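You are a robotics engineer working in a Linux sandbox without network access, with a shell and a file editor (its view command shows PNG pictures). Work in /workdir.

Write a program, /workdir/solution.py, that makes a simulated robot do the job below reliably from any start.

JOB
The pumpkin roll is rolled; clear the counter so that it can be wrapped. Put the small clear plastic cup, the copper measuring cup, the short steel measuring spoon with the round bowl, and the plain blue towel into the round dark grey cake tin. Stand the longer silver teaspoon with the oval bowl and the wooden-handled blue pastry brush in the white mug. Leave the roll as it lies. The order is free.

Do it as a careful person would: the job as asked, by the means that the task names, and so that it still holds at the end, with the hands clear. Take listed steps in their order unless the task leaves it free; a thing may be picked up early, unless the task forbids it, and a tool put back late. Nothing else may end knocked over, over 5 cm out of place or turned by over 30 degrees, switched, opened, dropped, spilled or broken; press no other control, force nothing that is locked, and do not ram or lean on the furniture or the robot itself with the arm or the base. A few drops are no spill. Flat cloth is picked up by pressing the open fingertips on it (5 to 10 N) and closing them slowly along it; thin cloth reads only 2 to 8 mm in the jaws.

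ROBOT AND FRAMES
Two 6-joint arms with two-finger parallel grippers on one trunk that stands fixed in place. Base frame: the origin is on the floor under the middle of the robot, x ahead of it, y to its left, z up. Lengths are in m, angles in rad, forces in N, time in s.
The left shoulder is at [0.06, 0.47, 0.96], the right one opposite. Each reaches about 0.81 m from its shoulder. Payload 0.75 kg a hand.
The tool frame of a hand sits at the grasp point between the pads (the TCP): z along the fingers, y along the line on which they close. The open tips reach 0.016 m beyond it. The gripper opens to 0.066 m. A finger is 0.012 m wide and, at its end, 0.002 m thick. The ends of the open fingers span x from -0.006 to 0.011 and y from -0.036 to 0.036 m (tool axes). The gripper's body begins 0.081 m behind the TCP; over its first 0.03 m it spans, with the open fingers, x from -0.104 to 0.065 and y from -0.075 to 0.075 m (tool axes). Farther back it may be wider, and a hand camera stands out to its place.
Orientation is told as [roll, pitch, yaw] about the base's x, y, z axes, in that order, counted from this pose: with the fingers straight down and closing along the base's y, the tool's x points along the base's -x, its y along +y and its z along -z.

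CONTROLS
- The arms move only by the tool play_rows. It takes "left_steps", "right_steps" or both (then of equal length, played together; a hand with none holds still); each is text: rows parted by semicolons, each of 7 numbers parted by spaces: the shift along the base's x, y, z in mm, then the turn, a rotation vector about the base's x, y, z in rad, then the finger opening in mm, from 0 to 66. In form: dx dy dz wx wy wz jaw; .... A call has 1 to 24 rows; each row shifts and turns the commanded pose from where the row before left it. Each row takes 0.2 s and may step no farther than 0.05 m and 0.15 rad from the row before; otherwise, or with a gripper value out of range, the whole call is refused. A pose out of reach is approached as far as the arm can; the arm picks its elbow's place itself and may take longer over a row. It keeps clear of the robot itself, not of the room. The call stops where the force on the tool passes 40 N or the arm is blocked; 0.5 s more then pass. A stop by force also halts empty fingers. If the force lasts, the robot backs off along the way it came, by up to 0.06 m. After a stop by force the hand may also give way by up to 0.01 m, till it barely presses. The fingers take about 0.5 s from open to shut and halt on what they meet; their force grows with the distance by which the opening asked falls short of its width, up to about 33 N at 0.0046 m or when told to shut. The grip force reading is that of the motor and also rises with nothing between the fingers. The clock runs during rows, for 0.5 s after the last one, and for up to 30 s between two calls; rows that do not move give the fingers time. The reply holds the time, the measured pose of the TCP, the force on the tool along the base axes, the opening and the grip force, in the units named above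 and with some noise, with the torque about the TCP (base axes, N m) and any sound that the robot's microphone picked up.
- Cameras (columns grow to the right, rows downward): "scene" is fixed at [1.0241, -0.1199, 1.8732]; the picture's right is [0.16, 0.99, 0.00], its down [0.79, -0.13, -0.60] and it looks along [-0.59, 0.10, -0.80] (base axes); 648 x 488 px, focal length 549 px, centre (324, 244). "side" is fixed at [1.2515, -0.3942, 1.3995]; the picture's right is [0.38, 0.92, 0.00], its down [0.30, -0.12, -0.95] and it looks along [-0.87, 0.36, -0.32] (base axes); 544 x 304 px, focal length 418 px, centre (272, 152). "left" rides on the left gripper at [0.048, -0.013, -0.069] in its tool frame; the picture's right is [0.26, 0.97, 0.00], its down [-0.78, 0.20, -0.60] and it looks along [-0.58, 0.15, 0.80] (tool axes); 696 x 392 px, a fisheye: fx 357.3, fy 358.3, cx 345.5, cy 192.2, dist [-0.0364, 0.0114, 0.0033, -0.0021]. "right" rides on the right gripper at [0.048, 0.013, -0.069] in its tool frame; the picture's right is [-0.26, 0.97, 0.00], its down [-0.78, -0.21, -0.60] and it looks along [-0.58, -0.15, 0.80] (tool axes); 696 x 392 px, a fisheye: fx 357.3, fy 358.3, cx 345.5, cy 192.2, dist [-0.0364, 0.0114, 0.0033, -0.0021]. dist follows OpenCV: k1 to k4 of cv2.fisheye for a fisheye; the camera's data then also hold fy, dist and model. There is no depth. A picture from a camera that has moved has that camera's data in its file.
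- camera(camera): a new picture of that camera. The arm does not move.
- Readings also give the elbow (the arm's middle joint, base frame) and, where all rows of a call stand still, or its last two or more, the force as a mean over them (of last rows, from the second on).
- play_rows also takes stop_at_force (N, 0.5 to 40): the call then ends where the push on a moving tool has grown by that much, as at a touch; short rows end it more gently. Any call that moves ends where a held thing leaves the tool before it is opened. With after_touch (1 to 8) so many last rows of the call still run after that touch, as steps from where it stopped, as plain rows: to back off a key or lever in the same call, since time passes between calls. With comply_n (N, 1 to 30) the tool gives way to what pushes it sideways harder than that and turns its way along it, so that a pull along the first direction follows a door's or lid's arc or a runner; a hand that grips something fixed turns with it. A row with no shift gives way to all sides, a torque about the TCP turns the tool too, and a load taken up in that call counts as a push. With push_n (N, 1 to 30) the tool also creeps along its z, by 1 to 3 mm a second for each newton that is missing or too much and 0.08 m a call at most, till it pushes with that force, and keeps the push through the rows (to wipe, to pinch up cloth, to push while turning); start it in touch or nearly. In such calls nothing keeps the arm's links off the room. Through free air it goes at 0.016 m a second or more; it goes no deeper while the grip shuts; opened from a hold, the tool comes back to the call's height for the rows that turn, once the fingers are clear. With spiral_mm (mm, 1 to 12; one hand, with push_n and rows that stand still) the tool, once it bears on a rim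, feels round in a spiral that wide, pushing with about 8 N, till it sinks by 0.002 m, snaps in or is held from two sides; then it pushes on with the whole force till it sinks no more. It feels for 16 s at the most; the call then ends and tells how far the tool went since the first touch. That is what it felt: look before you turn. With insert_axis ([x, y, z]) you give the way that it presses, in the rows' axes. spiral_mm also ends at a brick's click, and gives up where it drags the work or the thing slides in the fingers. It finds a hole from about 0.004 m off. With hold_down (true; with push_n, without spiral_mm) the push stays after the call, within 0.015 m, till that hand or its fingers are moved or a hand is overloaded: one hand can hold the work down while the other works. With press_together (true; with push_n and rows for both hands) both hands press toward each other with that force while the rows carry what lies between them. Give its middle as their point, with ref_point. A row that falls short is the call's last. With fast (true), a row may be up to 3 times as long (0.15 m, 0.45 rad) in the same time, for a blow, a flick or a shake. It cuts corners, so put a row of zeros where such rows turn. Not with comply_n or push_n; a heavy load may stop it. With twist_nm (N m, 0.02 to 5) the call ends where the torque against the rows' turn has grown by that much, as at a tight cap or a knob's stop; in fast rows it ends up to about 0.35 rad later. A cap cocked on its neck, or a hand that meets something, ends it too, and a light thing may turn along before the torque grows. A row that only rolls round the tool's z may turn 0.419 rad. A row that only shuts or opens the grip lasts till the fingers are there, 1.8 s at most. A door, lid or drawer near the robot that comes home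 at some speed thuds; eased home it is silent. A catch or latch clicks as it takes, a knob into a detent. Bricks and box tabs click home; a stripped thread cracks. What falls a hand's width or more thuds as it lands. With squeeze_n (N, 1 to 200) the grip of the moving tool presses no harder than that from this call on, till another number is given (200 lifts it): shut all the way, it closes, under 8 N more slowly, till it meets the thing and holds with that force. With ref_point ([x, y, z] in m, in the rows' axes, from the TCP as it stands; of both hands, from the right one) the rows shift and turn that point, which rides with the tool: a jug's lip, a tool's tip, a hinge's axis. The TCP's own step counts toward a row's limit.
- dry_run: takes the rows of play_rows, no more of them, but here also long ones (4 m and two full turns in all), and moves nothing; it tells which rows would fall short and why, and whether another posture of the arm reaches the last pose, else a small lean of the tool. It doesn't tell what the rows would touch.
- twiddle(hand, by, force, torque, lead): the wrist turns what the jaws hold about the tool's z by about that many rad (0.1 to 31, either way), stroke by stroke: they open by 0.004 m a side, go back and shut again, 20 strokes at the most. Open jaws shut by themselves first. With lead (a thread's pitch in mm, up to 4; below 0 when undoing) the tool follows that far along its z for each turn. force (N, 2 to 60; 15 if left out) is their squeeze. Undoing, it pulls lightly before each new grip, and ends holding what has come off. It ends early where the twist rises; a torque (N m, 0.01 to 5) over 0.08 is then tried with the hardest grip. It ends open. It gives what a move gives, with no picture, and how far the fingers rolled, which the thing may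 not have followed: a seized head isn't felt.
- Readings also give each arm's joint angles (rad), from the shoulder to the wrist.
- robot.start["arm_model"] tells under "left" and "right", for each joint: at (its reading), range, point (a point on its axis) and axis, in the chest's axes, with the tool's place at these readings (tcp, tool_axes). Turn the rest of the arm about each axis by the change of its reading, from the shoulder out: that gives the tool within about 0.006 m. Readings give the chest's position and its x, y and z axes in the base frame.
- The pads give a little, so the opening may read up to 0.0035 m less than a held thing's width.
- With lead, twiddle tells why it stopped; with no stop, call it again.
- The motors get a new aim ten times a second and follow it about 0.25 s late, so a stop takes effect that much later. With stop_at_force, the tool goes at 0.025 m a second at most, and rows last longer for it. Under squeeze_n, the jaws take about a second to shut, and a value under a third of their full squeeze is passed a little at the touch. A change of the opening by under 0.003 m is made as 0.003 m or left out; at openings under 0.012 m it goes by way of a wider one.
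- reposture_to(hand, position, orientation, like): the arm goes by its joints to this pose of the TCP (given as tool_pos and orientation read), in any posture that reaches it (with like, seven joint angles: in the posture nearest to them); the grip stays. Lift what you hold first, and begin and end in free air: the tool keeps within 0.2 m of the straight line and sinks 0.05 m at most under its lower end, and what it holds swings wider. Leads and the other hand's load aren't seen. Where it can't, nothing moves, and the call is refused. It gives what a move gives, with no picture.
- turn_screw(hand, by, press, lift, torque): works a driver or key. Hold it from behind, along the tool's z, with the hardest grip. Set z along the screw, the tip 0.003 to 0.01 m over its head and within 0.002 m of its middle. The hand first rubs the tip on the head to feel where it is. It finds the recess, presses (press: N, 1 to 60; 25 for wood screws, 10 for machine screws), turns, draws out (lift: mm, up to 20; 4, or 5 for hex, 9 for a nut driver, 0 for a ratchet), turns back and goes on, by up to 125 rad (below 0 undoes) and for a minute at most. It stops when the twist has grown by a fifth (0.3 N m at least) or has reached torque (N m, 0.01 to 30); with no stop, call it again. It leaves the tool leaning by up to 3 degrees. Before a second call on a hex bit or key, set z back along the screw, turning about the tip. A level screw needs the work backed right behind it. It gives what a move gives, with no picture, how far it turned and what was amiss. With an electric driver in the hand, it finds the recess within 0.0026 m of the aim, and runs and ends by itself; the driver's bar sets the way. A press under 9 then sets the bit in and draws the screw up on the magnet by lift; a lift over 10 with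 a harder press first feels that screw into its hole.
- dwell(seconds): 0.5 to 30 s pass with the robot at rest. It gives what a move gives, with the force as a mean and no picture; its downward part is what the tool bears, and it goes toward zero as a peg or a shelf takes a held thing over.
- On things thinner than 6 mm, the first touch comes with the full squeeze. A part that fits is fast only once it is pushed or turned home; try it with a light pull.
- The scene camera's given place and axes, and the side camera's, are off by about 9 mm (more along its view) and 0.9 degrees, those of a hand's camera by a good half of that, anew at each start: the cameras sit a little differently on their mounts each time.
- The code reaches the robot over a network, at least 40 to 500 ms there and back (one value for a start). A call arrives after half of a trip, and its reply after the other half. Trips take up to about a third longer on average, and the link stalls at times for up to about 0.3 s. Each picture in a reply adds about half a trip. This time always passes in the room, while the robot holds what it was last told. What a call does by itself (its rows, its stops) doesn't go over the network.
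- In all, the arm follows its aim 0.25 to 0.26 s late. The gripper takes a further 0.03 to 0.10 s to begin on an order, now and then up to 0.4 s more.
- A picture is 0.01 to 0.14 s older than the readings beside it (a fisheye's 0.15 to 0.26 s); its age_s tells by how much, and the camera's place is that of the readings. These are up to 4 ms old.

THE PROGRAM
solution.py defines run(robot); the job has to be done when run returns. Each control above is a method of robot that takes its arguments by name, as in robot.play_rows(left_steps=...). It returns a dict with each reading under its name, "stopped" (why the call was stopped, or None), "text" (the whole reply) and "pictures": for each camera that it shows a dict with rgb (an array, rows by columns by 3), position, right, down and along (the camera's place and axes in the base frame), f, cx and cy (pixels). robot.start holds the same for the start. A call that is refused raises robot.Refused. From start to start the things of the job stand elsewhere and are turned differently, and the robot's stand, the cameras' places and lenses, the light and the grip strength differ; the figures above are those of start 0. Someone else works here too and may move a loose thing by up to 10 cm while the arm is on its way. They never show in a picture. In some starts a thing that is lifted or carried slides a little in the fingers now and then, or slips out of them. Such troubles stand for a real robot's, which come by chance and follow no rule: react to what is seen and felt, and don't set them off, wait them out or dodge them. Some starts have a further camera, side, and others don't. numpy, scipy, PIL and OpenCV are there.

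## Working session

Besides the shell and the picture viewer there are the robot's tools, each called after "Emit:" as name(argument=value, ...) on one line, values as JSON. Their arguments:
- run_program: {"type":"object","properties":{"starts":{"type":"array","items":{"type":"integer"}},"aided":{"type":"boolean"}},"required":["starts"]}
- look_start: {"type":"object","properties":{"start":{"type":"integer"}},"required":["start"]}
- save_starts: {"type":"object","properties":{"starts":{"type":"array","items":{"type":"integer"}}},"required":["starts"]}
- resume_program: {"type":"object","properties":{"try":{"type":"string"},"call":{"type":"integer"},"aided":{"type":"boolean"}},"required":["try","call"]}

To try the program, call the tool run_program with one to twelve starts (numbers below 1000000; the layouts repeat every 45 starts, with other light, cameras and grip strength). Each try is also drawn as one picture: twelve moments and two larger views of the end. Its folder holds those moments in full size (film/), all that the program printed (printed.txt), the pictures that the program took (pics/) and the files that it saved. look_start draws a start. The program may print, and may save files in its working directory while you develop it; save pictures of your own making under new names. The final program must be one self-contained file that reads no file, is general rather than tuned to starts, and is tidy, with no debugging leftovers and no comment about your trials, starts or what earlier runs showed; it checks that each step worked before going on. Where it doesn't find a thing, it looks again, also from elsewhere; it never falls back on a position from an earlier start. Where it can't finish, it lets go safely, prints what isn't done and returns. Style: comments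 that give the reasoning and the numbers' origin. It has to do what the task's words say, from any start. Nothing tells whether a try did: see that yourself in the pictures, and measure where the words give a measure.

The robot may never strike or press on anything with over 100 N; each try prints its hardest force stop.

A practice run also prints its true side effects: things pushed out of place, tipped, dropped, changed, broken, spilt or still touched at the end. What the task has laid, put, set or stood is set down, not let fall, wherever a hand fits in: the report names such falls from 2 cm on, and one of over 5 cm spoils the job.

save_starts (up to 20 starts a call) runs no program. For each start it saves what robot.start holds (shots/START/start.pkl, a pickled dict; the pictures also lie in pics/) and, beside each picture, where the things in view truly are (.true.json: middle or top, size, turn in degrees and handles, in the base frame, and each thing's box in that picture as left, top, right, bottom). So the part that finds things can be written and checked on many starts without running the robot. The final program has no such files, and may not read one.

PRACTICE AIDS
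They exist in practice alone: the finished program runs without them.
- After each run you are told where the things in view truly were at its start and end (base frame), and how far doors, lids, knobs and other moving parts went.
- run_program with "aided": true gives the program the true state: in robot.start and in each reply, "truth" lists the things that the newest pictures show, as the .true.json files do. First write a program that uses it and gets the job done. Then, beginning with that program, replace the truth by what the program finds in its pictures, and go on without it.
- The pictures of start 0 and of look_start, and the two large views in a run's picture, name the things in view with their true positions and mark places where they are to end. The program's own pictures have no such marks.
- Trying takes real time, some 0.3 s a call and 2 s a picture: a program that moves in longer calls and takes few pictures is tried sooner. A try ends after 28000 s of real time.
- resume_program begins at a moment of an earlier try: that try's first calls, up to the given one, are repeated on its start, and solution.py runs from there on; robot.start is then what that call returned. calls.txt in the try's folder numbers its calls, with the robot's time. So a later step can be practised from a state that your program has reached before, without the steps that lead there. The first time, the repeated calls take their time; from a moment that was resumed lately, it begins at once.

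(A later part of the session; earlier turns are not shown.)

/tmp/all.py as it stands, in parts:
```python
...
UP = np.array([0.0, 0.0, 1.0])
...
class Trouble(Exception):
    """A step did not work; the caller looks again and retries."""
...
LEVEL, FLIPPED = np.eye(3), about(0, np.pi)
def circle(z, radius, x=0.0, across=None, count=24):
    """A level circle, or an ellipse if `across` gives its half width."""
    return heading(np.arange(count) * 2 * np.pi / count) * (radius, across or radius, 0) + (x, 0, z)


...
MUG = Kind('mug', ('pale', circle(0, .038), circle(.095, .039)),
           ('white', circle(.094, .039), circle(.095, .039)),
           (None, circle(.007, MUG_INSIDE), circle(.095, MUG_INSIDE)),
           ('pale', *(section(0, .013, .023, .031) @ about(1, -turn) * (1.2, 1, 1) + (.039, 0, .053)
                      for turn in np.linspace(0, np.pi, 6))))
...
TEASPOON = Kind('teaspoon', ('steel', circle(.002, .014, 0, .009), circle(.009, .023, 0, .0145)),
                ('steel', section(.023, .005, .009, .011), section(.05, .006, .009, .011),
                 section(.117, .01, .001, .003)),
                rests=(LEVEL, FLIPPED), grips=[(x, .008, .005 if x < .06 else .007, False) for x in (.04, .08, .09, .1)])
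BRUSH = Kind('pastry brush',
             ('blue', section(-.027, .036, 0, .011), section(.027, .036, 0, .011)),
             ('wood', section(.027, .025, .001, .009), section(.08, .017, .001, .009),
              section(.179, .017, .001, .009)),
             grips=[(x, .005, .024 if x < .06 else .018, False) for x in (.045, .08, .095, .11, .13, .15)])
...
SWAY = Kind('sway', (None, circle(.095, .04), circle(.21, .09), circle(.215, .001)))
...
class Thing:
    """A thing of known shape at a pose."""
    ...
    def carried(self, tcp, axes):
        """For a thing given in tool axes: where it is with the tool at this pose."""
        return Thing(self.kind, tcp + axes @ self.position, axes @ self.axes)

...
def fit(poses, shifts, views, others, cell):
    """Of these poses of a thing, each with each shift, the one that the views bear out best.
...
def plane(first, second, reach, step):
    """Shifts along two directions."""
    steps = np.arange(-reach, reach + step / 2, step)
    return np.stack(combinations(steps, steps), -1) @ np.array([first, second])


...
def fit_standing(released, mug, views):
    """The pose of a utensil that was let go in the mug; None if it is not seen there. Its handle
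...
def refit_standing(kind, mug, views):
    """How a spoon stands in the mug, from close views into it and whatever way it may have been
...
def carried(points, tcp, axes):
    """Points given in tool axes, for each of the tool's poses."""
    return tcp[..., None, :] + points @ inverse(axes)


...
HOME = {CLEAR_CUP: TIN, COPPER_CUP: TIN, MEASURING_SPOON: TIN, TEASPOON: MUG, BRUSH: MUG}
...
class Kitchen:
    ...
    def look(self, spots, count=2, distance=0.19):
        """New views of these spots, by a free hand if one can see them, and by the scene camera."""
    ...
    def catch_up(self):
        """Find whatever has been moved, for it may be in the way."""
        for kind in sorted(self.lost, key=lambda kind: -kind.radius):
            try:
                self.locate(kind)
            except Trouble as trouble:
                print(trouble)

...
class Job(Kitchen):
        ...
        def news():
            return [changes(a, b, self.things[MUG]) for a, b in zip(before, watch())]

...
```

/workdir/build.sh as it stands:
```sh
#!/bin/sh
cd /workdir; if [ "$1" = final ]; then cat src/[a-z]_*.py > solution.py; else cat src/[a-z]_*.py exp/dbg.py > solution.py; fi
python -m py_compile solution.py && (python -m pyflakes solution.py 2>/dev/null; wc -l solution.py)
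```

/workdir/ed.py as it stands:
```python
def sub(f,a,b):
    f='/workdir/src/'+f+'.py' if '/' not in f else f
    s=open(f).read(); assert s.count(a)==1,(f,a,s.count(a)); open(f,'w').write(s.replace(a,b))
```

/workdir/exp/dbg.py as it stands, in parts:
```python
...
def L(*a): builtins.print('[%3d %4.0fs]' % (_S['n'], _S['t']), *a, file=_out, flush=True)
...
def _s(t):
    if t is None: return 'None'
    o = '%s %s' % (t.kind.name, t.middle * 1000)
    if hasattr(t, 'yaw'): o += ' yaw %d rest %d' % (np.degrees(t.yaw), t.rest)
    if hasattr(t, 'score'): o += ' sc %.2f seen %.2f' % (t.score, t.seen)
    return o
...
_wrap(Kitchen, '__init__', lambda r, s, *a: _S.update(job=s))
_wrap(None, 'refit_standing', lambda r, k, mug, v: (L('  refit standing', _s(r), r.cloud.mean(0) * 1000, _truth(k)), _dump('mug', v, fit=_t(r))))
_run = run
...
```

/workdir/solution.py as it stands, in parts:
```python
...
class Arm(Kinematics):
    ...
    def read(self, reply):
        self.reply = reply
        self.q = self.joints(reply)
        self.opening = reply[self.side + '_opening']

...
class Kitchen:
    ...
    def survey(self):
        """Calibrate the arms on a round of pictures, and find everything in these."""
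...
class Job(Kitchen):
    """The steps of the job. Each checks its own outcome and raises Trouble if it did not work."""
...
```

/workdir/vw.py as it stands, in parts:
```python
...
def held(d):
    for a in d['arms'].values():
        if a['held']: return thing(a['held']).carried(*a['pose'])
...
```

```bash
cd /workdir; cp -r src src_v10; grep -n "def colour" -A8 src/c_cam.py; python - <<'E'
from ed import sub
sub('j_watch','''        """The standing brush is a long lever on the mug, and may have swung round since it was seen."""
        if MUG in self.things and BRUSH in self.stowed | self.lost:
            return [Thing(SWAY, self.things[MUG].position, LEVEL)]
        return []
''','''        """The standing brush is a long lever on the mug, and may have swung round since it was seen.
        A teaspoon that has gone may stand there as well; it is 65 mm shorter."""
        lower = [0] * (BRUSH in self.stowed | self.lost) + [0.065] * (TEASPOON in self.lost)
        return [Thing(SWAY, self.things[MUG].position - by * UP, LEVEL) for by in lower if MUG in self.things]
''')
sub('j_watch','''    def unrivalled(self''','''    def search_mug(self, kind):
        """The utensil in the mug, or None. In two close views an empty mug scores 0.13 at most."""
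        mug, others = self.home(kind), [self.things[other] for other in self.stowed & {TEASPOON, BRUSH} - {kind}]
        thing = refit_standing(kind, mug, self.look(mug.position + circle(0.06, 0.015)), others)
        return thing if thing.score > 0.16 and thing.seen > 0.5 else None

    def settle(self, kind, seen):
        """Take a thing as stowed if it was seen in its home."""
        if seen is None:
            raise Trouble('the %s is not seen in the %s' % (kind.name, HOME[kind].name))
        self.things[kind] = seen
        self.lost.discard(kind)
        self.stowed.add(kind)

    def unrivalled(self''')
sub('k_job','''    def settle(self, kind, seen):
        """Take a thing as stowed if it was seen in its home."""
        if seen is None:
            raise Trouble('the %s is not seen in the %s' % (kind.name, HOME[kind].name))
        self.things[kind] = seen
        self.lost.discard(kind)
        self.stowed.add(kind)

''','')
sub('j_watch','''        thing = thing or max(poor, key''','''        if thing is None and HOME.get(kind) is MUG and (inside := self.search_mug(kind)):
            return self.settle(kind, inside)
        thing = thing or max(poor, key''')
sub('k_job','''        self.catch_up()
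        home = self.home(kind)
        thing, room''','''        self.catch_up()
        if kind in self.stowed:     # it has slipped into the mug
            return
        home = self.home(kind)
        thing, room''')
sub('k_job','''        self.settle(held.kind, fit_standing(held.carried(drop.tcp, drop.axes), self.things[MUG], news()))
''','''        seen = fit_standing(held.carried(drop.tcp, drop.axes), self.things[MUG], news())
        self.settle(held.kind, seen or self.search_mug(held.kind))      # edge on, a handle hardly shows from afar
''')
sub('k_job','''                    mug = self.home(BRUSH)
                    self.things[TEASPOON] = refit_standing(TEASPOON, mug, self.look(mug.position + circle(0.06, 0.015)))
''','''                    self.settle(TEASPOON, self.search_mug(TEASPOON))
''')
sub('g_see','def refit_standing(kind, mug, views):\n    """How a spoon stands','def refit_standing(kind, mug, views, others):\n    """How a utensil stands')
sub('g_see','''    return fit(poses, plane(*np.eye(3)[:2], 0.005, 0.001), views, (), 0.001)''','''    return fit(poses, plane(*np.eye(3)[:2], 0.005, 0.001), views, others, 0.001)''')
E
cat src/c_cam.py src/e_arm.py
```

```text
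70:    def colour(self, name):
71-        """A picture of how well each pixel has this colour, from 0 to 1."""
72-        return self.special[name] if name in self.special else COLOURS[name](*self.shades)
73-
74-    @cached_property
75-    def clear(self):
76-        return self.unblocked() & (1 - self.cover(self.screens))
77-
78-    def unblocked(self):

# ---------------------------------------------------------------- pictures

class View:
    """One picture with its lens and, after calibration, its true pose. `arm` carries the camera;
    `screens` are hulls of what stood in its way."""

    def __init__(self, picture, arm=None, screens=()):
        self.rgb, self.screens = picture['rgb'], screens
        self.focal = np.array([picture['f'], picture.get('fy', picture['f'])])
        self.centre = np.array([picture['cx'], picture['cy']])
        self.dist = np.array(picture['dist']) if picture.get('model') == 'fisheye' else None
        u, _, vt = np.linalg.svd(np.array([picture['right'], picture['down'], picture['along']]).T)
        self.mount = np.array(picture['position'], float), u @ vt
        self.arm = arm
        if arm:
            self.q, self.opening = arm.q.copy(), arm.opening
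            tcp, axes = arm.nominal(self.q)
            self.mount = (self.mount[0] - tcp) @ axes, axes.T @ self.mount[1]
        self.nudge = np.zeros(6)        # shift and turn of this one picture
        self.special = {}               # pictures of colours that are told in another way than usual
        self.place()

    def pose_with(self, errors):
        position, axes = self.mount
        if self.arm:
            _, _, tcp, tool = self.arm.chain(self.q, errors)
            position, axes = tcp + tool @ (position + errors[12:15]), tool @ rot(errors[15:]) @ axes
        return position + self.nudge[:3], rot(self.nudge[3:]) @ axes

    def place(self):
        self.position, self.axes = self.pose_with(self.arm.errors if self.arm else None)

    def stretch(self, angle):
        """The fisheye's radius in the picture over the angle off its axis."""
        a, k = np.minimum(angle, 1.4) ** 2, self.dist
        return 1 + a * (k[0] + a * (k[1] + a * (k[2] + a * k[3])))

    def project(self, points):
        p = (points - self.position) @ self.axes
        if self.dist is None:
            return p[..., :2] / np.maximum(p[..., 2:], 1e-3) * self.focal + self.centre
        radius = np.hypot(p[..., :1], p[..., 1:2]) + 1e-12
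        angle = np.arctan2(radius, p[..., 2:])
        return p[..., :2] * (angle * self.stretch(angle) / radius) * self.focal + self.centre

    def rays(self, pixels):
        """Unit directions in the camera's own axes."""
        p = (pixels - self.centre) / self.focal
        if self.dist is None:
            return unit(np.concatenate([p, np.ones_like(p[..., :1])], -1))
        radius = np.linalg.norm(p, axis=-1, keepdims=True) + 1e-12
        angle = radius
        for _ in range(6):
            angle = radius / self.stretch(angle)
        return np.concatenate([p * np.sin(angle) / radius, np.cos(angle)], -1)

    def cover(self, parts):
        """The mask of the pixels that these convex clusters of points cover."""
        mask = np.zeros(self.rgb.shape[:2], np.uint8)
        for part in parts:
            if ((part - self.position) @ self.axes[:, 2]).min() > 0:
                fill_hull(mask, self.project(part))
        return mask

    @cached_property
    def shades(self):
        return shades(self)

    def colour(self, name):
        """A picture of how well each pixel has this colour, from 0 to 1."""
        return self.special[name] if name in self.special else COLOURS[name](*self.shades)

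    @cached_property
    def clear(self):
        return self.unblocked() & (1 - self.cover(self.screens))

    def unblocked(self):
        """The mask of the pixels that show the room, not the hand's own fingers."""
        mask = np.zeros(self.rgb.shape[:2], np.uint8)
        if self.arm:
            tcp, axes = self.arm.pose(self.q)
            fingers = tcp + finger_points(self.opening, np.linspace(.016, -.072, 23)) @ axes.T
            mask = self.cover(finger[i:i + 2].reshape(-1, 3) for i in range(22)
                              for finger in fingers.reshape(2, 23, 6, 3))
            # The lens leaves the corners black.
            mask |= cv2.circle(np.ones_like(mask), tuple(self.centre.astype(int)), 365, 0, -1)
        return cv2.erode(1 - mask, np.ones((11, 11)), borderValue=0)


def fill_hull(image, pixels, value=1):
    corners = np.round(np.clip(pixels, -4000, 4000) * 16).astype(np.int32)
    cv2.fillConvexPoly(image, cv2.convexHull(corners), value, cv2.LINE_8, 4)


class Grid:
    """A map of part of the counter from above: rows run along x, columns along y."""

    COARSE = 8      # pixel places are smooth, so they are worked out for every eighth cell only

    def __init__(self, low, high, cell=0.001):
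        self.low, self.cell = np.array(low[:2], float), cell
        size = (np.array(high[:2]) - self.low) / cell / self.COARSE
        self.shape = tuple(int(n) * self.COARSE for n in np.ceil(size))

    def points(self, z=TOP, every=1):
        x, y = (self.low[i] + (np.arange(0, self.shape[i], every) + (every - 1) / 2) * self.cell
                for i in (0, 1))
        return np.stack(np.broadcast_arrays(x[:, None], y[None], z), -1)

    def at(self, index, z=TOP):
        xy = self.low + np.asarray(index) * self.cell
        return np.concatenate([xy, np.full(xy.shape[:-1] + (1,), z)], -1)

    def index(self, points):
        return (points[..., :2] - self.low) / self.cell

    def enlarge(self, coarse):
        return cv2.resize(coarse.astype(np.float32), self.shape[::-1])

    def pixels(self, view, z=TOP):
        return self.enlarge(view.project(self.points(z, self.COARSE)))

    def footprint(self, view, z=TOP):
        """The length on the counter that one pixel of the view covers."""
        square = ((self.points(z, self.COARSE) - view.position) ** 2).sum(-1)
        return self.enlarge(square / max(view.position[2] - z, 0.01) / view.focal[0])


def blur(image, sigma):
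    return cv2.GaussianBlur(image, (0, 0), sigma)


def masked_blur(image, mask, sigma):
    return blur(image * mask, sigma) / (blur(mask, sigma) + 1e-4)


def sample(image, pixels):
    return cv2.remap(image, pixels, None, cv2.INTER_LINEAR)


# ---------------------------------------------------------------- calibration

# The counter is speckled and flat. Matching its speckles between pictures ties all cameras
# together, and the hands' pictures then tell the errors of the arms to within a millimetre.

WORK_AREA = (0.2, -0.48), (0.9, 0.8)      # what the two arms reach of the counter, with a margin


def speckles(view, grid):
    """The counter's speckles as this view shows them from above, and where it shows them."""
    rgb = view.rgb.astype(np.float32)
    red, green, blue = cv2.split(blur(rgb, 2))
    light = (red + green + blue) / 3
    beige = (light > 0.5 * np.percentile(light, 90)) & (red >= 0.99 * blue) & (blue > 0.45 * red)
    beige = cv2.erode(beige.astype(np.float32), np.ones((5, 5)), borderValue=0)
    pixels = grid.pixels(view)
    mask = ((sample(beige, pixels) > 0.5) & (grid.footprint(view) < 0.0045)).astype(np.float32)
    per_cell = grid.cell * view.focal[0] / (view.position[2] - TOP)
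    grey = sample(blur(np.log(rgb.mean(-1) + 10), max(0.3, 0.3 * per_cell)), pixels)
    # Speckles are 2 to 6 mm across; clipping keeps the edges of things from outweighing them.
    band = (masked_blur(grey, mask, 1.1) - masked_blur(grey, mask, 3)) * mask
    return np.float16(np.clip(band / (masked_blur(np.abs(band), mask, 6) + 1e-3), -2.5, 2.5)), mask > 0


def match_speckles(first, second, reach, half=16, spacing=20, most=40):
    """Pairs of map cells that show the same patch of counter and agree with one another."""
    a, mask_a, b, mask_b = map(np.float32, first + second)
    size, rim = (2 * half + 1,) * 2, half + reach + 1
    shared = cv2.blur(mask_a, size) * cv2.blur(mask_b, size)
    spots = np.argwhere(shared[rim:-rim:spacing, rim:-rim:spacing] > 0.7) * spacing + rim
    pairs = []
    for i, j in np.random.default_rng(0).permutation(spots)[:most]:
        score = cv2.matchTemplate(b[i - rim + 1:i + rim, j - rim + 1:j + rim],
                                  a[i - half:i + half + 1, j - half:j + half + 1],
                                  cv2.TM_CCORR_NORMED)
        _, best, _, (v, u) = cv2.minMaxLoc(score)
        if best < 0.4 or min(u, v) == 0 or max(u, v) == 2 * reach:
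            continue
        # A parabola through the peak's neighbours gives the fraction of a cell.
        before, after = score[[u - 1, u], [v, v - 1]], score[[u + 1, u], [v, v + 1]]
        peak = (u, v) + (before - after) / (2 * (before + after - 2 * best) - 1e-9)
        score[max(u - 3, 0):u + 4, max(v - 3, 0):v + 4] = 0
        if score.max() < 0.85 * best:
            pairs.append([(i, j), peak + (i - reach, j - reach)])
    if len(pairs) < 8:
        return None
    here, there = np.array(pairs, np.float32).transpose(1, 0, 2).copy()
    model, agree = cv2.estimateAffine2D(here, there, ransacReprojThreshold=2.5 + reach / 20)
    if model is None or agree.sum() < 8:
        return None
    return here[agree.ravel() > 0], there[agree.ravel() > 0]


def link_terms(a, b, rays_a, rays_b):
    """By what angles b misses the counter points that a sees, the derivative of that by the
    shifts and turns of a and of b, and the points' distances from b."""
    def crossed(v):
        return inverse(np.cross(np.eye(3), v[:, None]))
    slope = rays_a @ a.axes.T
    slope = slope / slope[:, 2:]
    reach = slope * (TOP - a.position[2])
    onto_counter = np.eye(3) - slope[:, :, None] * UP
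    offset = a.position + reach - b.position
    distance, toward = np.linalg.norm(offset, axis=1), unit(offset)
    across = (np.eye(3) - toward[:, :, None] * toward[:, None]) / distance[:, None, None]
    seen = rays_b @ b.axes.T
    moved = across @ onto_counter
    derivative = np.concatenate([moved, moved @ crossed(reach), -across, -crossed(seen)], -1)
    return toward - seen, derivative, distance


def adjust(arms, views, links):
    """Gauss-Newton fit of the arms' errors and the pictures' nudges; gives the median miss."""
    # The scene camera is off by about 9 mm and 0.9 degrees; a hand's picture only by rounding.
    spread = np.concatenate([Kinematics.SPREAD] * len(arms) + [
        np.repeat((.0004, .001) if view.arm else (.008, .012), 3) for view in views])
    ends = np.cumsum([18] * len(arms) + [6] * len(views))
    for step in range(8):
        state = np.concatenate([arm.errors for arm in arms] + [view.nudge for view in views])
        effect = {}
        for view, end in zip(views, ends[len(arms):]):
            effect[view] = np.zeros((6, len(state)))
            effect[view][:, end - 6:end] = np.eye(6)
            for k in range(18 if view.arm else 0):
                position, axes = view.pose_with(view.arm.errors + 1e-6 * np.eye(18)[k])
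                effect[view][:, 18 * arms.index(view.arm) + k] = 1e6 * np.r_[
                    position - view.position, rotvec(axes @ view.axes.T)]
        normal, gradient, misses = np.diag(spread ** -2.0), state / spread ** 2, []
        for a, b, rays_a, rays_b in links:
            residual, derivative, distance = link_terms(a, b, rays_a, rays_b)
            miss = np.linalg.norm(residual, axis=1) * distance
            misses.append(miss)
            # A match is good to 0.5 mm; once the fit is near, wrong ones lose their weight.
            weight = (distance / 0.0005) ** 2 / (1 + (miss / (0.02 if step < 3 else 0.0007)) ** 2)
            weighted = (derivative * weight[:, None, None]).reshape(-1, 12).T
            both = np.vstack([effect[a], effect[b]])
            normal += both.T @ (weighted @ derivative.reshape(-1, 12)) @ both
            gradient += both.T @ (weighted @ residual.ravel())
        parts = np.split(state - np.linalg.solve(normal, gradient), ends[:-1])
        for arm, part in zip(arms, parts):
            arm.errors = part
        for view, part in zip(views, parts[len(arms):]):
            view.nudge = part
            view.place()
    return np.median(np.concatenate(misses))


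def calibrate(arms, views):
    """Fit the arms and the scene camera (the first view); tells whether the fit can be trusted."""
    grid = Grid(*WORK_AREA)
    # Uncalibrated pictures are up to 40 mm apart on the counter, fitted ones under 5 mm.
    for reach, partners in (40, 3), (40, 3), (5, 5):
        maps = [speckles(view, grid) for view in views]
        links, count = [], dict.fromkeys(views, 0)
        for i, a in enumerate(views[1:], 1):
            overlap = [(maps[i][1][::8, ::8] & mask[::8, ::8]).sum() * (j != i)
                       for j, (_, mask) in enumerate(maps)]
            for j in {0, *np.argsort(overlap)[-partners:]} - {i}:
                cells = match_speckles(maps[i], maps[j], reach)
                if cells:
                    b = views[j]
                    links.append((a, b, *(unit(grid.at(c) - v.position) @ v.axes
                                          for v, c in zip((a, b), cells))))
                    count[a] += len(cells[0])
                    count[b] += len(cells[0])
        if not links:
            return False
        miss = adjust(arms, views, links)
    tied = [view.arm for view in views if count[view] >= 30]
    return miss < 0.001 and None in tied and all(tied.count(arm) >= 4 for arm in arms)


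# ---------------------------------------------------------------- moving an arm

STILL = np.zeros(3), np.zeros(3)        # a row's shift and turn


class Arm(Kinematics):
    """Moves the tool to true poses, making up for the lag of the soft joints."""

    # Measured between command and reading: each joint trails by its friction band.
    BAND = np.array([.003, .016, .007, .003, .004, .004])

    def __init__(self, robot, side):
        super().__init__(side)
        self.robot = robot
        self.palm = np.vstack(palm_parts(side))
        self.jaw = OPEN                 # the opening that is asked for
        self.held = None                # the thing in the fingers, in tool axes
        self.parked = False
        self.aim = None                 # the commanded pose, while it is known
        self.sense = np.zeros(6, int)   # the way each joint last turned
        self.trim = np.zeros((3, 6))    # by sense: what the lag model has lately missed
        self.read(robot.start)
        self.goal = self.q              # where the last move was meant to end
        self.lens = View(robot.start['pictures'][side], self)

    def read(self, reply):
        self.reply = reply
        self.q = self.joints(reply)
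        self.opening = reply[self.side + '_opening']

    def lag(self, q, sense):
        """By how much the command has to lead; the arm's weight sags shoulder and elbow."""
        elbow, wrist, tcp, _ = forward(q)
        levers = np.array([elbow, wrist, tcp])[:, :2] @ heading(q[0])[:2]
        sag = 0, levers @ (.026, .03, .014), .006, 0, 0, 0
        return self.BAND * sense + self.trim[sense, range(6)] - sag

    def sync(self):
        """Rows are steps from the commanded pose, which a stop leaves unknown: set it anew."""
        self.sense[:] = 0
        tcp, axes = self.nominal(self.q + self.lag(self.q, self.sense))
        try:
            self.read(self.robot.reposture_to(
                hand=self.side, position=tcp.tolist(), like=list(self.reply[self.side + '_joint angles']),
                orientation=Rotation.from_matrix(axes @ DOWN).as_euler('xyz').tolist()))
        except self.robot.Refused:      # the measured pose is the next best guess
            tcp, axes = self.nominal(self.q)
        self.aim, self.goal = (tcp, axes), self.q

    def play(self, rows, **options):
        """Play rows of (shift, turn, opening)."""
        text = ['%.3f %.3f %.3f %.5f %.5f %.5f %.1f' % (*shift * 1000, *turn, jaw * 1000)
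                for shift, turn, jaw in rows]
        for part in np.array_split(text, -(-len(text) // 24)):
            self.read(self.robot.play_rows(**{self.side + '_steps': ';'.join(part)}, **options))
            if self.reply['stopped']:
                self.aim = None
                raise Trouble('the %s arm stopped: %s' % (self.side, self.reply['stopped']))

    def follow(self, path, step=0.035, learn=True):
        """Go through joint waypoints at about `step` a row, easing in and out. Without `learn`
        the move may end in touch."""
        if self.aim is None:
            self.sync()
        path = densify(np.vstack([self.q, path]))
        tcp, axes = self.nominal(path)
        turns = np.c_[np.linalg.norm(rotvec(axes[1:] @ inverse(axes[:-1])), axis=1), np.diff(path, axis=0)]
        # 0.13 rad of the tool or of a joint count as 35 mm.
        effort = np.maximum(np.linalg.norm(np.diff(tcp, axis=0), axis=1), 0.27 * np.abs(turns).max(1))
        effort = np.r_[0, np.cumsum(effort + 1e-9)]
        speeds = np.r_[0.5, np.ones(int(effort[-1] / step)), 0.6, 0.2]
        rows, turned, run = [], path[0].copy(), np.zeros(6)
        for mark in np.cumsum(speeds) / speeds.sum() * effort[-1]:
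            q = np.array([np.interp(mark, effort, joint) for joint in path.T])
            moving = np.abs(q - turned) > 0.0016        # one count of the encoders
            sense = np.where(moving, np.sign(q - turned), self.sense).astype(int)
            run = np.where(sense == self.sense, run, 0) + moving * np.abs(q - turned)
            turned[moving], self.sense = q[moving], sense
            aim = self.nominal(q + self.lag(q, sense))
            shift, turn = aim[0] - self.aim[0], rotvec(aim[1] @ self.aim[1].T)
            parts = int(max(np.linalg.norm(shift) / 0.049, np.linalg.norm(turn) / 0.148)) + 1
            rows += [(shift / parts, turn / parts, self.jaw)] * parts
            self.aim = aim
        self.goal, self.parked = path[-1], False
        self.play(rows)
        if learn:
            # Joints that were well under way show their true lag.
            missed = np.clip(self.goal - self.q, -0.01, 0.01) * (run > 0.012)
            self.trim[self.sense, range(6)] += 0.6 * missed
            self.trim = np.clip(self.trim, -0.015, 0.015)

    def slide(self, tcp, axes=None, step=0.012, learn=True):
        """Go in a straight line; gives how far the tool ended from this place."""
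        here, turned = self.pose(self.q)
        turn = np.zeros(3) if axes is None else rotvec(axes @ turned.T)
        count = int(max(np.linalg.norm(tcp - here) / 0.01, np.linalg.norm(turn) / 0.05)) + 1
        shares = np.arange(1, count + 1)[:, None] / count
        path = self.solve(here + shares * (tcp - here), rot(shares * turn) @ turned)
        self.follow(np.clip(path, LOW - 0.05, HIGH + 0.05), step, learn)
        return self.pose(self.q)[0] - tcp

    def set_jaw(self, opening, **options):
        self.jaw = opening
        self.play([(*STILL, opening)], **options)

    def holds(self):
        """Empty fingers shut to 0; the towel reads 2 mm or more."""
        return bool(self.held) and self.opening > 0.001 and 'left the tool' not in str(self.reply['stopped'])

    def picture(self, screens=()):
        self.read(self.robot.dwell(seconds=0.8))        # the exposure takes a moment to adapt
        return View(self.robot.camera(camera=self.side)['pictures'][self.side], self, screens)

    def tip(self):
        """Points on the fingers and on what they hold, in tool axes."""
        return np.vstack([finger_points(self.opening)] + ([self.held.cloud[:60]] if self.held else []))

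    def hulls(self):
        """Convex clusters of points that enclose the arm as it stands."""
        elbow, wrist, tcp, axes = self.chain(self.q)
        cube = box(*[(-.045, .045)] * 3, 0.09)
        hand = palm_parts(self.side) + np.split(finger_points(self.opening, (.016, -.043, -.072)), 2)
        return ([np.vstack([a + cube, b + cube]) for a, b in
                 ((SHOULDER[self.side], elbow), (elbow, wrist), (wrist, tcp - 0.14 * axes[:, 2]))]
                + [tcp + part @ axes.T for part in hand])

    def field(self, *postures):
        """Around the arm as it stands, and in these postures too."""
        elbow, wrist, tcp, axes = self.chain(np.array([self.q, *postures]))
        joints = [SHOULDER[self.side] + 0 * tcp, elbow, wrist, tcp - 0.14 * axes[..., 2]]
        links = np.linspace(joints[:-1], joints[1:], 16).reshape(-1, 1, 3) + box(*[(-.03, .03)] * 3, 0.03)
        hand = carried(np.vstack([self.palm, self.tip()]), tcp, axes)
        return Field(np.vstack([*links, *hand]), 0.01, 0.015)


def densify(path, step=0.04):
    """Joint waypoints no more than `step` apart."""
    pieces = [np.linspace(a, b, int(np.abs(b - a).max() / step) + 2)[1:]
              for a, b in zip(path, path[1:])]
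    return np.vstack([path[:1], *pieces])
```

```bash
cd /workdir; python - <<'E'
s=open('exp/dbg.py').read()
s=s.replace("lambda r, k, mug, v: (L('  refit standing'","lambda r, k, mug, v, o: (L('  refit standing'")
open('exp/dbg.py','w').write(s)
E
./build.sh; cat >> solution.py <<'E'

def _work(s):
    s.survey()
    s.lost.add(TEASPOON)
    L('EMPTY', _s(s.search_mug(TEASPOON)))
    s.lost.discard(TEASPOON); s.lost.add(BRUSH)
    L('EMPTY', _s(s.search_mug(BRUSH)))
Job.work = _work
E
tail -12 solution.py
```

```text
2402 solution.py
    try: _run(_Robot(robot))
    except _Abort: print('too many pictures')
    L('done cpu %.0f' % time.process_time())
    pickle.dump(_D, open('data.pkl', 'wb'))

def _work(s):
    s.survey()
    s.lost.add(TEASPOON)
    L('EMPTY', _s(s.search_mug(TEASPOON)))
    s.lost.discard(TEASPOON); s.lost.add(BRUSH)
    L('EMPTY', _s(s.search_mug(BRUSH)))
Job.work = _work
```

Emit:
run_program(starts=[127,100,105,107,113,116,119,122], aided=true)

```text
start 127: the program ran to its end; ended at 185 s after 68 calls; force stops 0; side effects: none; picture: runs/041_start127/film.png
truly, at the start (base frame, m): small clear cup middle [0.595, 0.067, 0.936], turned 132.0 degrees; cake tin middle [0.505, 0.25, 0.947], turned 90.0 degrees; copper measuring cup middle [0.618, 0.029, 0.925], turned 78.0 degrees; steel measuring spoon middle [0.5, 0.084, 0.917], turned 90.0 degrees; plain tea towel middle [0.519, 0.46, 0.912], its own corners [[0.621, 0.379, 0.91], [0.622, 0.385, 0.912], [0.614, 0.383, 0.914], [0.612, 0.381, 0.916]], 26% lying open; teaspoon middle [0.397, 0.071, 0.917], turned -142.0 degrees; mug middle [0.619, -0.214, 0.957], turned -167.0 degrees; pastry brush middle [0.43, -0.04, 0.916], turned 180.0 degrees; dial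 middle [0.56, -0.36, 0.958], turned to 0.0 degrees (shut 0.0, open 355.0); kitchen timer middle [0.56, -0.36, 0.927], turned 100.0 degrees; stand mixer speed dial middle [0.625, -0.717, 1.198], turned to 0.0 degrees (shut 0.0, open 120.0); kitchen scale middle [0.64, -0.51, 0.919], turned 90.0 degrees
truly, at the end (base frame, m): small clear cup middle [0.595, 0.067, 0.936], turned 132.0 degrees; cake tin middle [0.505, 0.25, 0.947], turned 90.0 degrees; copper measuring cup middle [0.618, 0.029, 0.925], turned 78.0 degrees; steel measuring spoon middle [0.5, 0.084, 0.917], turned 90.0 degrees; plain tea towel middle [0.519, 0.46, 0.912], its own corners [[0.621, 0.379, 0.91], [0.622, 0.385, 0.912], [0.614, 0.383, 0.914], [0.612, 0.381, 0.916]], 26% lying open; teaspoon middle [0.397, 0.071, 0.917], turned -142.0 degrees; mug middle [0.619, -0.214, 0.957], turned -167.0 degrees; pastry brush middle [0.43, -0.04, 0.916], turned 180.0 degrees; dial middle [0.56, -0.36, 0.958], turned to 0.0 degrees (shut 0.0, open 355.0); kitchen timer middle [0.56, -0.36, 0.927], turned 100.0 degrees; pumpkin roll middle [0.53, 0.631, 0.945]; kitchen scale middle [0.64, -0.51, 0.919], turned 90.0 degrees; right sink cover middle [0.62, 0.553, 0.903], turned 90.0 degrees
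truly, parts that move: dial turns from 0 (shut) to 355 (open) degrees: 0 at the start, 0 to 0 on the way, 0 at the end; stand mixer speed dial turns from 0 (shut) to 120 (open) degrees: 0 at the start, 0 to 0 on the way, 0 at the end; kitchen scale tare button slides from 0 (shut) to 2 (open) mm: -0 at the start, -0 to -0 on the way, -0 at the end
Not put away: clear cup, copper cup, measuring spoon, teaspoon, pastry brush, towel

start 100: the program ran to its end; ended at 177 s after 68 calls; force stops 0; side effects: none; picture: runs/041_start100/film.png
truly, at the start (base frame, m): small clear cup middle [0.645, 0.117, 0.936], turned 132.0 degrees; cake tin middle [0.555, 0.3, 0.947], turned 90.0 degrees; copper measuring cup middle [0.668, 0.079, 0.925], turned 78.0 degrees; steel measuring spoon middle [0.55, 0.134, 0.917], turned 90.0 degrees; plain tea towel middle [0.569, 0.51, 0.912], its own corners [[0.671, 0.429, 0.91], [0.672, 0.435, 0.912], [0.664, 0.433, 0.914], [0.662, 0.431, 0.916]], 26% lying open; teaspoon middle [0.456, 0.112, 0.917], turned -81.0 degrees; mug middle [0.646, -0.129, 0.957], turned -153.0 degrees; pastry brush middle [0.48, 0.01, 0.916], turned 180.0 degrees; dial middle [0.61, -0.31, 0.958], turned to 0.0 degrees (shut 0.0, open 355.0); kitchen timer middle [0.61, -0.31, 0.927], turned 100.0 degrees; stand mixer speed dial middle [0.675, -0.667, 1.198], turned to 0.0 degrees (shut 0.0, open 120.0)
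truly, at the end (base frame, m): small clear cup middle [0.645, 0.117, 0.936], turned 132.0 degrees; cake tin middle [0.555, 0.3, 0.947], turned 90.0 degrees; copper measuring cup middle [0.668, 0.079, 0.925], turned 78.0 degrees; steel measuring spoon middle [0.55, 0.134, 0.917], turned 90.0 degrees; plain tea towel middle [0.569, 0.51, 0.912], its own corners [[0.671, 0.429, 0.91], [0.672, 0.435, 0.912], [0.664, 0.433, 0.914], [0.662, 0.431, 0.916]], 26% lying open; teaspoon middle [0.456, 0.112, 0.917], turned -81.0 degrees; mug middle [0.646, -0.129, 0.957], turned -153.0 degrees; pastry brush middle [0.48, 0.01, 0.916], turned 180.0 degrees; dial middle [0.61, -0.31, 0.958], turned to 0.0 degrees (shut 0.0, open 355.0); kitchen timer middle [0.61, -0.31, 0.927], turned 100.0 degrees; pumpkin roll middle [0.58, 0.681, 0.945]
truly, parts that move: dial turns from 0 (shut) to 355 (open) degrees: 0 at the start, 0 to 0 on the way, 0 at the end; stand mixer speed dial turns from 0 (shut) to 120 (open) degrees: 0 at the start, 0 to 0 on the way, 0 at the end; kitchen scale tare button slides from 0 (shut) to 2 (open) mm: -0 at the start, -0 to -0 on the way, -0 at the end
Not put away: clear cup, copper cup, measuring spoon, teaspoon, pastry brush, towel

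start 105: the program ran to its end; ended at 158 s after 67 calls; force stops 0; side effects: none; picture: runs/041_start105/film.png
truly, at the start (base frame, m): small clear cup middle [0.545, -0.032, 0.936], turned 132.0 degrees; cake tin middle [0.455, 0.15, 0.947], turned 90.0 degrees; copper measuring cup middle [0.568, -0.071, 0.925], turned 78.0 degrees; steel measuring spoon middle [0.45, -0.016, 0.917], turned 90.0 degrees; plain tea towel middle [0.469, 0.36, 0.912], its own corners [[0.571, 0.279, 0.91], [0.572, 0.285, 0.912], [0.564, 0.284, 0.914], [0.562, 0.281, 0.916]], 26% lying open; teaspoon middle [0.35, -0.07, 0.917], turned -180.0 degrees; mug middle [0.566, -0.212, 0.957], turned -152.0 degrees; pastry brush middle [0.38, -0.14, 0.916], turned -180.0 degrees; pumpkin roll middle [0.48, 0.532, 0.945]; steel handled bowl middle [0.428, 0.701, 0.984], turned -110.0 degrees; right sink cover middle [0.569, 0.453, 0.903], turned 90.0 degrees; dial middle [0.51, -0.46, 0.958], turned to 0.0 degrees (shut 0.0, open 355.0); kitchen timer middle [0.51, -0.46, 0.927], turned 100.0 degrees
truly, at the end (base frame, m): small clear cup middle [0.545, -0.032, 0.936], turned 132.0 degrees; cake tin middle [0.455, 0.15, 0.947], turned 90.0 degrees; copper measuring cup middle [0.568, -0.071, 0.925], turned 78.0 degrees; steel measuring spoon middle [0.45, -0.016, 0.917], turned 90.0 degrees; plain tea towel middle [0.469, 0.36, 0.912], its own corners [[0.571, 0.279, 0.91], [0.572, 0.285, 0.912], [0.564, 0.284, 0.914], [0.562, 0.281, 0.916]], 26% lying open; teaspoon middle [0.35, -0.07, 0.917], turned -180.0 degrees; mug middle [0.566, -0.212, 0.957], turned -152.0 degrees; pastry brush middle [0.38, -0.14, 0.916], turned -180.0 degrees; dial middle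 [0.51, -0.46, 0.958], turned to 0.0 degrees (shut 0.0, open 355.0); pumpkin roll middle [0.48, 0.532, 0.945]; kitchen timer middle [0.51, -0.46, 0.927], turned 100.0 degrees; steel handled bowl middle [0.428, 0.701, 0.984], turned -110.0 degrees; right sink cover middle [0.569, 0.453, 0.903], turned 90.0 degrees; kitchen scale middle [0.59, -0.61, 0.919], turned 90.0 degrees; pill vial cap middle [0.7, -0.4, 0.984], turned 90.0 degrees
truly, parts that move: dial turns from 0 (shut) to 355 (open) degrees: 0 at the start, 0 to 0 on the way, 0 at the end; kitchen scale tare button slides from 0 (shut) to 2 (open) mm: -0 at the start, -0 to -0 on the way, -0 at the end
Not put away: clear cup, copper cup, measuring spoon, teaspoon, pastry brush, towel

start 107: the program ran to its end; ended at 207 s after 67 calls; force stops 0; side effects: none; picture: runs/041_start107/film.png
truly, at the start (base frame, m): small clear cup middle [0.545, 0.067, 0.936], turned 132.0 degrees; cake tin middle [0.455, 0.25, 0.947], turned 90.0 degrees; copper measuring cup middle [0.568, 0.029, 0.925], turned 78.0 degrees; steel measuring spoon middle [0.45, 0.084, 0.917], turned 90.0 degrees; plain tea towel middle [0.469, 0.46, 0.912], its own corners [[0.571, 0.379, 0.91], [0.572, 0.385, 0.912], [0.564, 0.383, 0.914], [0.562, 0.381, 0.916]], 26% lying open; teaspoon middle [0.352, 0.056, 0.917], turned -54.0 degrees; mug middle [0.567, -0.179, 0.957], turned -141.0 degrees; pastry brush middle [0.397, -0.053, 0.916], turned 175.0 degrees; dial middle [0.51, -0.36, 0.958], turned to 0.0 degrees (shut 0.0, open 355.0); kitchen timer middle [0.51, -0.36, 0.927], turned 100.0 degrees; stand mixer speed dial middle [0.575, -0.717, 1.198], turned to 0.0 degrees (shut 0.0, open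 120.0); kitchen scale middle [0.59, -0.51, 0.919], turned 90.0 degrees; kitchen scale tare button middle [0.676, -0.455, 0.929], slid to -0.0 (shut 0.0, open 0.002); left sink cover middle [0.57, 0.257, 0.903], turned 90.0 degrees
truly, at the end (base frame, m): small clear cup middle [0.545, 0.067, 0.936], turned 132.0 degrees; cake tin middle [0.455, 0.25, 0.947], turned 90.0 degrees; copper measuring cup middle [0.568, 0.029, 0.925], turned 78.0 degrees; steel measuring spoon middle [0.45, 0.084, 0.917], turned 90.0 degrees; plain tea towel middle [0.469, 0.46, 0.912], its own corners [[0.571, 0.379, 0.91], [0.572, 0.385, 0.912], [0.564, 0.383, 0.914], [0.562, 0.381, 0.916]], 26% lying open; teaspoon middle [0.352, 0.056, 0.917], turned -54.0 degrees; mug middle [0.567, -0.179, 0.957], turned -141.0 degrees; pastry brush middle [0.397, -0.053, 0.916], turned 175.0 degrees; dial middle [0.51, -0.36, 0.958], turned to 0.0 degrees (shut 0.0, open 355.0); kitchen timer middle [0.51, -0.36, 0.927], turned 100.0 degrees; pumpkin roll middle [0.48, 0.631, 0.945]; right sink cover middle [0.57, 0.553, 0.903], turned 90.0 degrees; kitchen scale middle [0.59, -0.51, 0.919], turned 90.0 degrees; left sink cover middle [0.57, 0.257, 0.903], turned 90.0 degrees; stand mixer speed dial middle [0.575, -0.717, 1.198], turned to 0.0 degrees (shut 0.0, open 120.0)
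truly, parts that move: dial turns from 0 (shut) to 355 (open) degrees: 0 at the start, 0 to 0 on the way, 0 at the end; stand mixer speed dial turns from 0 (shut) to 120 (open) degrees: 0 at the start, 0 to 0 on the way, 0 at the end; kitchen scale tare button slides from 0 (shut) to 2 (open) mm: -0 at the start, -0 to -0 on the way, -0 at the end
Not put away: clear cup, copper cup, measuring spoon, teaspoon, pastry brush, towel

start 113: the program ran to its end; ended at 179 s after 67 calls; force stops 0; side effects: none; picture: runs/041_start113/film.png
truly, at the start (base frame, m): small clear cup middle [0.545, 0.167, 0.936], turned 132.0 degrees; cake tin middle [0.455, 0.35, 0.947], turned 90.0 degrees; copper measuring cup middle [0.568, 0.129, 0.925], turned 78.0 degrees; steel measuring spoon middle [0.45, 0.184, 0.917], turned 90.0 degrees; plain tea towel middle [0.469, 0.56, 0.912], its own corners [[0.571, 0.479, 0.91], [0.572, 0.485, 0.912], [0.564, 0.483, 0.914], [0.562, 0.481, 0.916]], 26% lying open; teaspoon middle [0.346, 0.169, 0.917], turned 129.0 degrees; mug middle [0.567, -0.022, 0.957], turned 89.0 degrees; pastry brush middle [0.38, 0.06, 0.916], turned 180.0 degrees; stand mixer speed dial middle [0.575, -0.617, 1.198], turned to 0.0 degrees (shut 0.0, open 120.0); dial middle [0.51, -0.26, 0.958], turned to 0.0 degrees (shut 0.0, open 355.0); kitchen timer middle [0.51, -0.26, 0.927], turned 100.0 degrees; kitchen scale middle [0.59, -0.41, 0.919], turned 90.0 degrees; left sink cover middle [0.57, 0.357, 0.903], turned 90.0 degrees; stand mixer head middle [0.649, -0.69, 1.196], turned to -0.0 degrees (shut 0.0, open 50.0); stand mixer middle [0.66, -0.69, 1.022], turned 90.0 degrees
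truly, at the end (base frame, m): small clear cup middle [0.545, 0.167, 0.936], turned 132.0 degrees; cake tin middle [0.455, 0.35, 0.947], turned 90.0 degrees; copper measuring cup middle [0.568, 0.129, 0.925], turned 78.0 degrees; steel measuring spoon middle [0.45, 0.184, 0.917], turned 90.0 degrees; plain tea towel middle [0.469, 0.56, 0.912], its own corners [[0.571, 0.479, 0.91], [0.572, 0.485, 0.912], [0.564, 0.483, 0.914], [0.562, 0.481, 0.916]], 26% lying open; teaspoon middle [0.346, 0.169, 0.917], turned 129.0 degrees; mug middle [0.567, -0.022, 0.957], turned 89.0 degrees; pastry brush middle [0.38, 0.06, 0.916], turned 180.0 degrees; dial middle [0.51, -0.26, 0.958], turned to 0.0 degrees (shut 0.0, open 355.0); kitchen timer middle [0.51, -0.26, 0.927], turned 100.0 degrees; stand mixer speed dial middle [0.575, -0.617, 1.198], turned to 0.0 degrees (shut 0.0, open 120.0); kitchen scale middle [0.59, -0.41, 0.919], turned 90.0 degrees; left sink cover middle [0.57, 0.357, 0.903], turned 90.0 degrees; pumpkin roll middle [0.48, 0.731, 0.945]; kitchen scale tare button middle [0.676, -0.355, 0.929], slid to -0.0 (shut 0.0, open 0.002); right sink cover middle [0.57, 0.653, 0.903], turned 90.0 degrees
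truly, parts that move: stand mixer speed dial turns from 0 (shut) to 120 (open) degrees: 0 at the start, 0 to 0 on the way, 0 at the end; dial turns from 0 (shut) to 355 (open) degrees: 0 at the start, 0 to 0 on the way, 0 at the end; stand mixer head turns from 0 (shut) to 50 (open) degrees: -0 at the start, -0 to -0 on the way, -0 at the end; kitchen scale tare button slides from 0 (shut) to 2 (open) mm: -0 at the start, -0 to -0 on the way, -0 at the end
Not put away: clear cup, copper cup, measuring spoon, teaspoon, pastry brush, towel

start 116: the program ran to its end; ended at 181 s after 67 calls; force stops 0; side effects: none; picture: runs/041_start116/film.png
truly, at the start (base frame, m): small clear cup middle [0.595, 0.067, 0.936], turned 132.0 degrees; cake tin middle [0.505, 0.25, 0.947], turned 90.0 degrees; copper measuring cup middle [0.618, 0.029, 0.925], turned 78.0 degrees; steel measuring spoon middle [0.5, 0.084, 0.917], turned 90.0 degrees; plain tea towel middle [0.519, 0.46, 0.912], its own corners [[0.621, 0.379, 0.91], [0.622, 0.385, 0.912], [0.614, 0.383, 0.914], [0.612, 0.381, 0.916]], 26% lying open; teaspoon middle [0.4, 0.03, 0.917], turned -180.0 degrees; mug middle [0.546, -0.16, 0.957], turned -75.0 degrees; pastry brush middle [0.441, -0.032, 0.916], turned 179.0 degrees; pumpkin roll middle [0.53, 0.631, 0.945]; right sink cover middle [0.62, 0.553, 0.903], turned 90.0 degrees; steel handled bowl middle [0.478, 0.8, 0.984], turned -110.0 degrees; dial middle [0.56, -0.36, 0.958], turned to 0.0 degrees (shut 0.0, open 355.0)
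truly, at the end (base frame, m): small clear cup middle [0.595, 0.067, 0.936], turned 132.0 degrees; cake tin middle [0.505, 0.25, 0.947], turned 90.0 degrees; copper measuring cup middle [0.618, 0.029, 0.925], turned 78.0 degrees; steel measuring spoon middle [0.5, 0.084, 0.917], turned 90.0 degrees; plain tea towel middle [0.519, 0.46, 0.912], its own corners [[0.621, 0.379, 0.91], [0.622, 0.385, 0.912], [0.614, 0.383, 0.914], [0.612, 0.381, 0.916]], 26% lying open; teaspoon middle [0.4, 0.03, 0.917], turned -180.0 degrees; mug middle [0.546, -0.16, 0.957], turned -75.0 degrees; pastry brush middle [0.441, -0.032, 0.916], turned 179.0 degrees; dial middle [0.56, -0.36, 0.958], turned to 0.0 degrees (shut 0.0, open 355.0); kitchen timer middle [0.56, -0.36, 0.927], turned 100.0 degrees; pumpkin roll middle [0.53, 0.631, 0.945]; kitchen scale middle [0.64, -0.51, 0.919], turned 90.0 degrees; right sink cover middle [0.62, 0.553, 0.903], turned 90.0 degrees
truly, parts that move: dial turns from 0 (shut) to 355 (open) degrees: 0 at the start, 0 to 0 on the way, 0 at the end; kitchen scale tare button slides from 0 (shut) to 2 (open) mm: -0 at the start, -0 to -0 on the way, -0 at the end; stand mixer speed dial turns from 0 (shut) to 120 (open) degrees: 0 at the start, 0 to 0 on the way, 0 at the end
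Not put away: clear cup, copper cup, measuring spoon, teaspoon, pastry brush, towel

start 119: the program ran to its end; ended at 199 s after 68 calls; force stops 0; side effects: none; picture: runs/041_start119/film.png
truly, at the start (base frame, m): small clear cup middle [0.595, 0.017, 0.936], turned 132.0 degrees; cake tin middle [0.505, 0.2, 0.947], turned 90.0 degrees; copper measuring cup middle [0.618, -0.021, 0.925], turned 78.0 degrees; steel measuring spoon middle [0.5, 0.034, 0.917], turned 90.0 degrees; plain tea towel middle [0.519, 0.41, 0.912], its own corners [[0.621, 0.329, 0.91], [0.622, 0.335, 0.912], [0.614, 0.333, 0.914], [0.612, 0.331, 0.916]], 26% lying open; teaspoon middle [0.4, -0.02, 0.917], turned -180.0 degrees; mug middle [0.625, -0.228, 0.957], turned -169.0 degrees; pastry brush middle [0.43, -0.09, 0.916], turned 180.0 degrees; pumpkin roll middle [0.53, 0.581, 0.945]; dial middle [0.56, -0.41, 0.958], turned to 0.0 degrees (shut 0.0, open 355.0); kitchen timer middle [0.56, -0.41, 0.927], turned 100.0 degrees; steel handled bowl middle [0.478, 0.75, 0.984], turned -110.0 degrees; right sink cover middle [0.62, 0.503, 0.903], turned 90.0 degrees; kitchen scale middle [0.64, -0.56, 0.919], turned 90.0 degrees
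truly, at the end (base frame, m): small clear cup middle [0.595, 0.017, 0.936], turned 132.0 degrees; cake tin middle [0.505, 0.2, 0.947], turned 90.0 degrees; copper measuring cup middle [0.618, -0.021, 0.925], turned 78.0 degrees; steel measuring spoon middle [0.5, 0.034, 0.917], turned 90.0 degrees; plain tea towel middle [0.519, 0.41, 0.912], its own corners [[0.621, 0.329, 0.91], [0.622, 0.335, 0.912], [0.614, 0.333, 0.914], [0.612, 0.331, 0.916]], 26% lying open; teaspoon middle [0.4, -0.02, 0.917], turned -180.0 degrees; mug middle [0.625, -0.228, 0.957], turned -169.0 degrees; pastry brush middle [0.43, -0.09, 0.916], turned 180.0 degrees; dial middle [0.56, -0.41, 0.958], turned to 0.0 degrees (shut 0.0, open 355.0); kitchen timer middle [0.56, -0.41, 0.927], turned 100.0 degrees; pumpkin roll middle [0.53, 0.581, 0.945]; right sink cover middle [0.62, 0.503, 0.903], turned 90.0 degrees; steel handled bowl middle [0.478, 0.75, 0.984], turned -110.0 degrees
truly, parts that move: dial turns from 0 (shut) to 355 (open) degrees: 0 at the start, 0 to 0 on the way, 0 at the end; kitchen scale tare button slides from 0 (shut) to 2 (open) mm: -0 at the start, -0 to -0 on the way, -0 at the end
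Not put away: clear cup, copper cup, measuring spoon, teaspoon, pastry brush, towel

start 122: the program ran to its end; ended at 175 s after 67 calls; force stops 0; side effects: none; picture: runs/041_start122/film.png
truly, at the start (base frame, m): small clear cup middle [0.595, 0.167, 0.936], turned 132.0 degrees; cake tin middle [0.505, 0.35, 0.947], turned 90.0 degrees; copper measuring cup middle [0.618, 0.129, 0.925], turned 78.0 degrees; steel measuring spoon middle [0.5, 0.184, 0.917], turned 90.0 degrees; plain tea towel middle [0.519, 0.56, 0.912], its own corners [[0.621, 0.479, 0.91], [0.622, 0.485, 0.912], [0.614, 0.483, 0.914], [0.612, 0.481, 0.916]], 26% lying open; teaspoon middle [0.4, 0.13, 0.917], turned -180.0 degrees; mug middle [0.554, -0.038, 0.957], turned -87.0 degrees; pastry brush middle [0.43, 0.06, 0.916], turned 180.0 degrees; stand mixer speed dial middle [0.625, -0.617, 1.198], turned to 0.0 degrees (shut 0.0, open 120.0); dial middle [0.56, -0.26, 0.958], turned to 0.0 degrees (shut 0.0, open 355.0); kitchen timer middle [0.56, -0.26, 0.927], turned 100.0 degrees; kitchen scale middle [0.64, -0.41, 0.919], turned 90.0 degrees
truly, at the end (base frame, m): small clear cup middle [0.595, 0.167, 0.936], turned 132.0 degrees; cake tin middle [0.505, 0.35, 0.947], turned 90.0 degrees; copper measuring cup middle [0.618, 0.129, 0.925], turned 78.0 degrees; steel measuring spoon middle [0.5, 0.184, 0.917], turned 90.0 degrees; plain tea towel middle [0.519, 0.56, 0.912], its own corners [[0.621, 0.479, 0.91], [0.622, 0.485, 0.912], [0.614, 0.483, 0.914], [0.612, 0.481, 0.916]], 26% lying open; teaspoon middle [0.4, 0.13, 0.917], turned -180.0 degrees; mug middle [0.554, -0.038, 0.957], turned -87.0 degrees; pastry brush middle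 [0.43, 0.06, 0.916], turned 180.0 degrees; dial middle [0.56, -0.26, 0.958], turned to 0.0 degrees (shut 0.0, open 355.0); kitchen timer middle [0.56, -0.26, 0.927], turned 100.0 degrees; stand mixer speed dial middle [0.625, -0.617, 1.198], turned to 0.0 degrees (shut 0.0, open 120.0); kitchen scale middle [0.64, -0.41, 0.919], turned 90.0 degrees; left sink cover middle [0.62, 0.357, 0.903], turned 90.0 degrees
truly, parts that move: stand mixer speed dial turns from 0 (shut) to 120 (open) degrees: 0 at the start, 0 to 0 on the way, 0 at the end; dial turns from 0 (shut) to 355 (open) degrees: 0 at the start, 0 to 0 on the way, 0 at the end; kitchen scale tare button slides from 0 (shut) to 2 (open) mm: -0 at the start, -0 to -0 on the way, -0 at the end
Not put away: clear cup, copper cup, measuring spoon, teaspoon, pastry brush, towel
```

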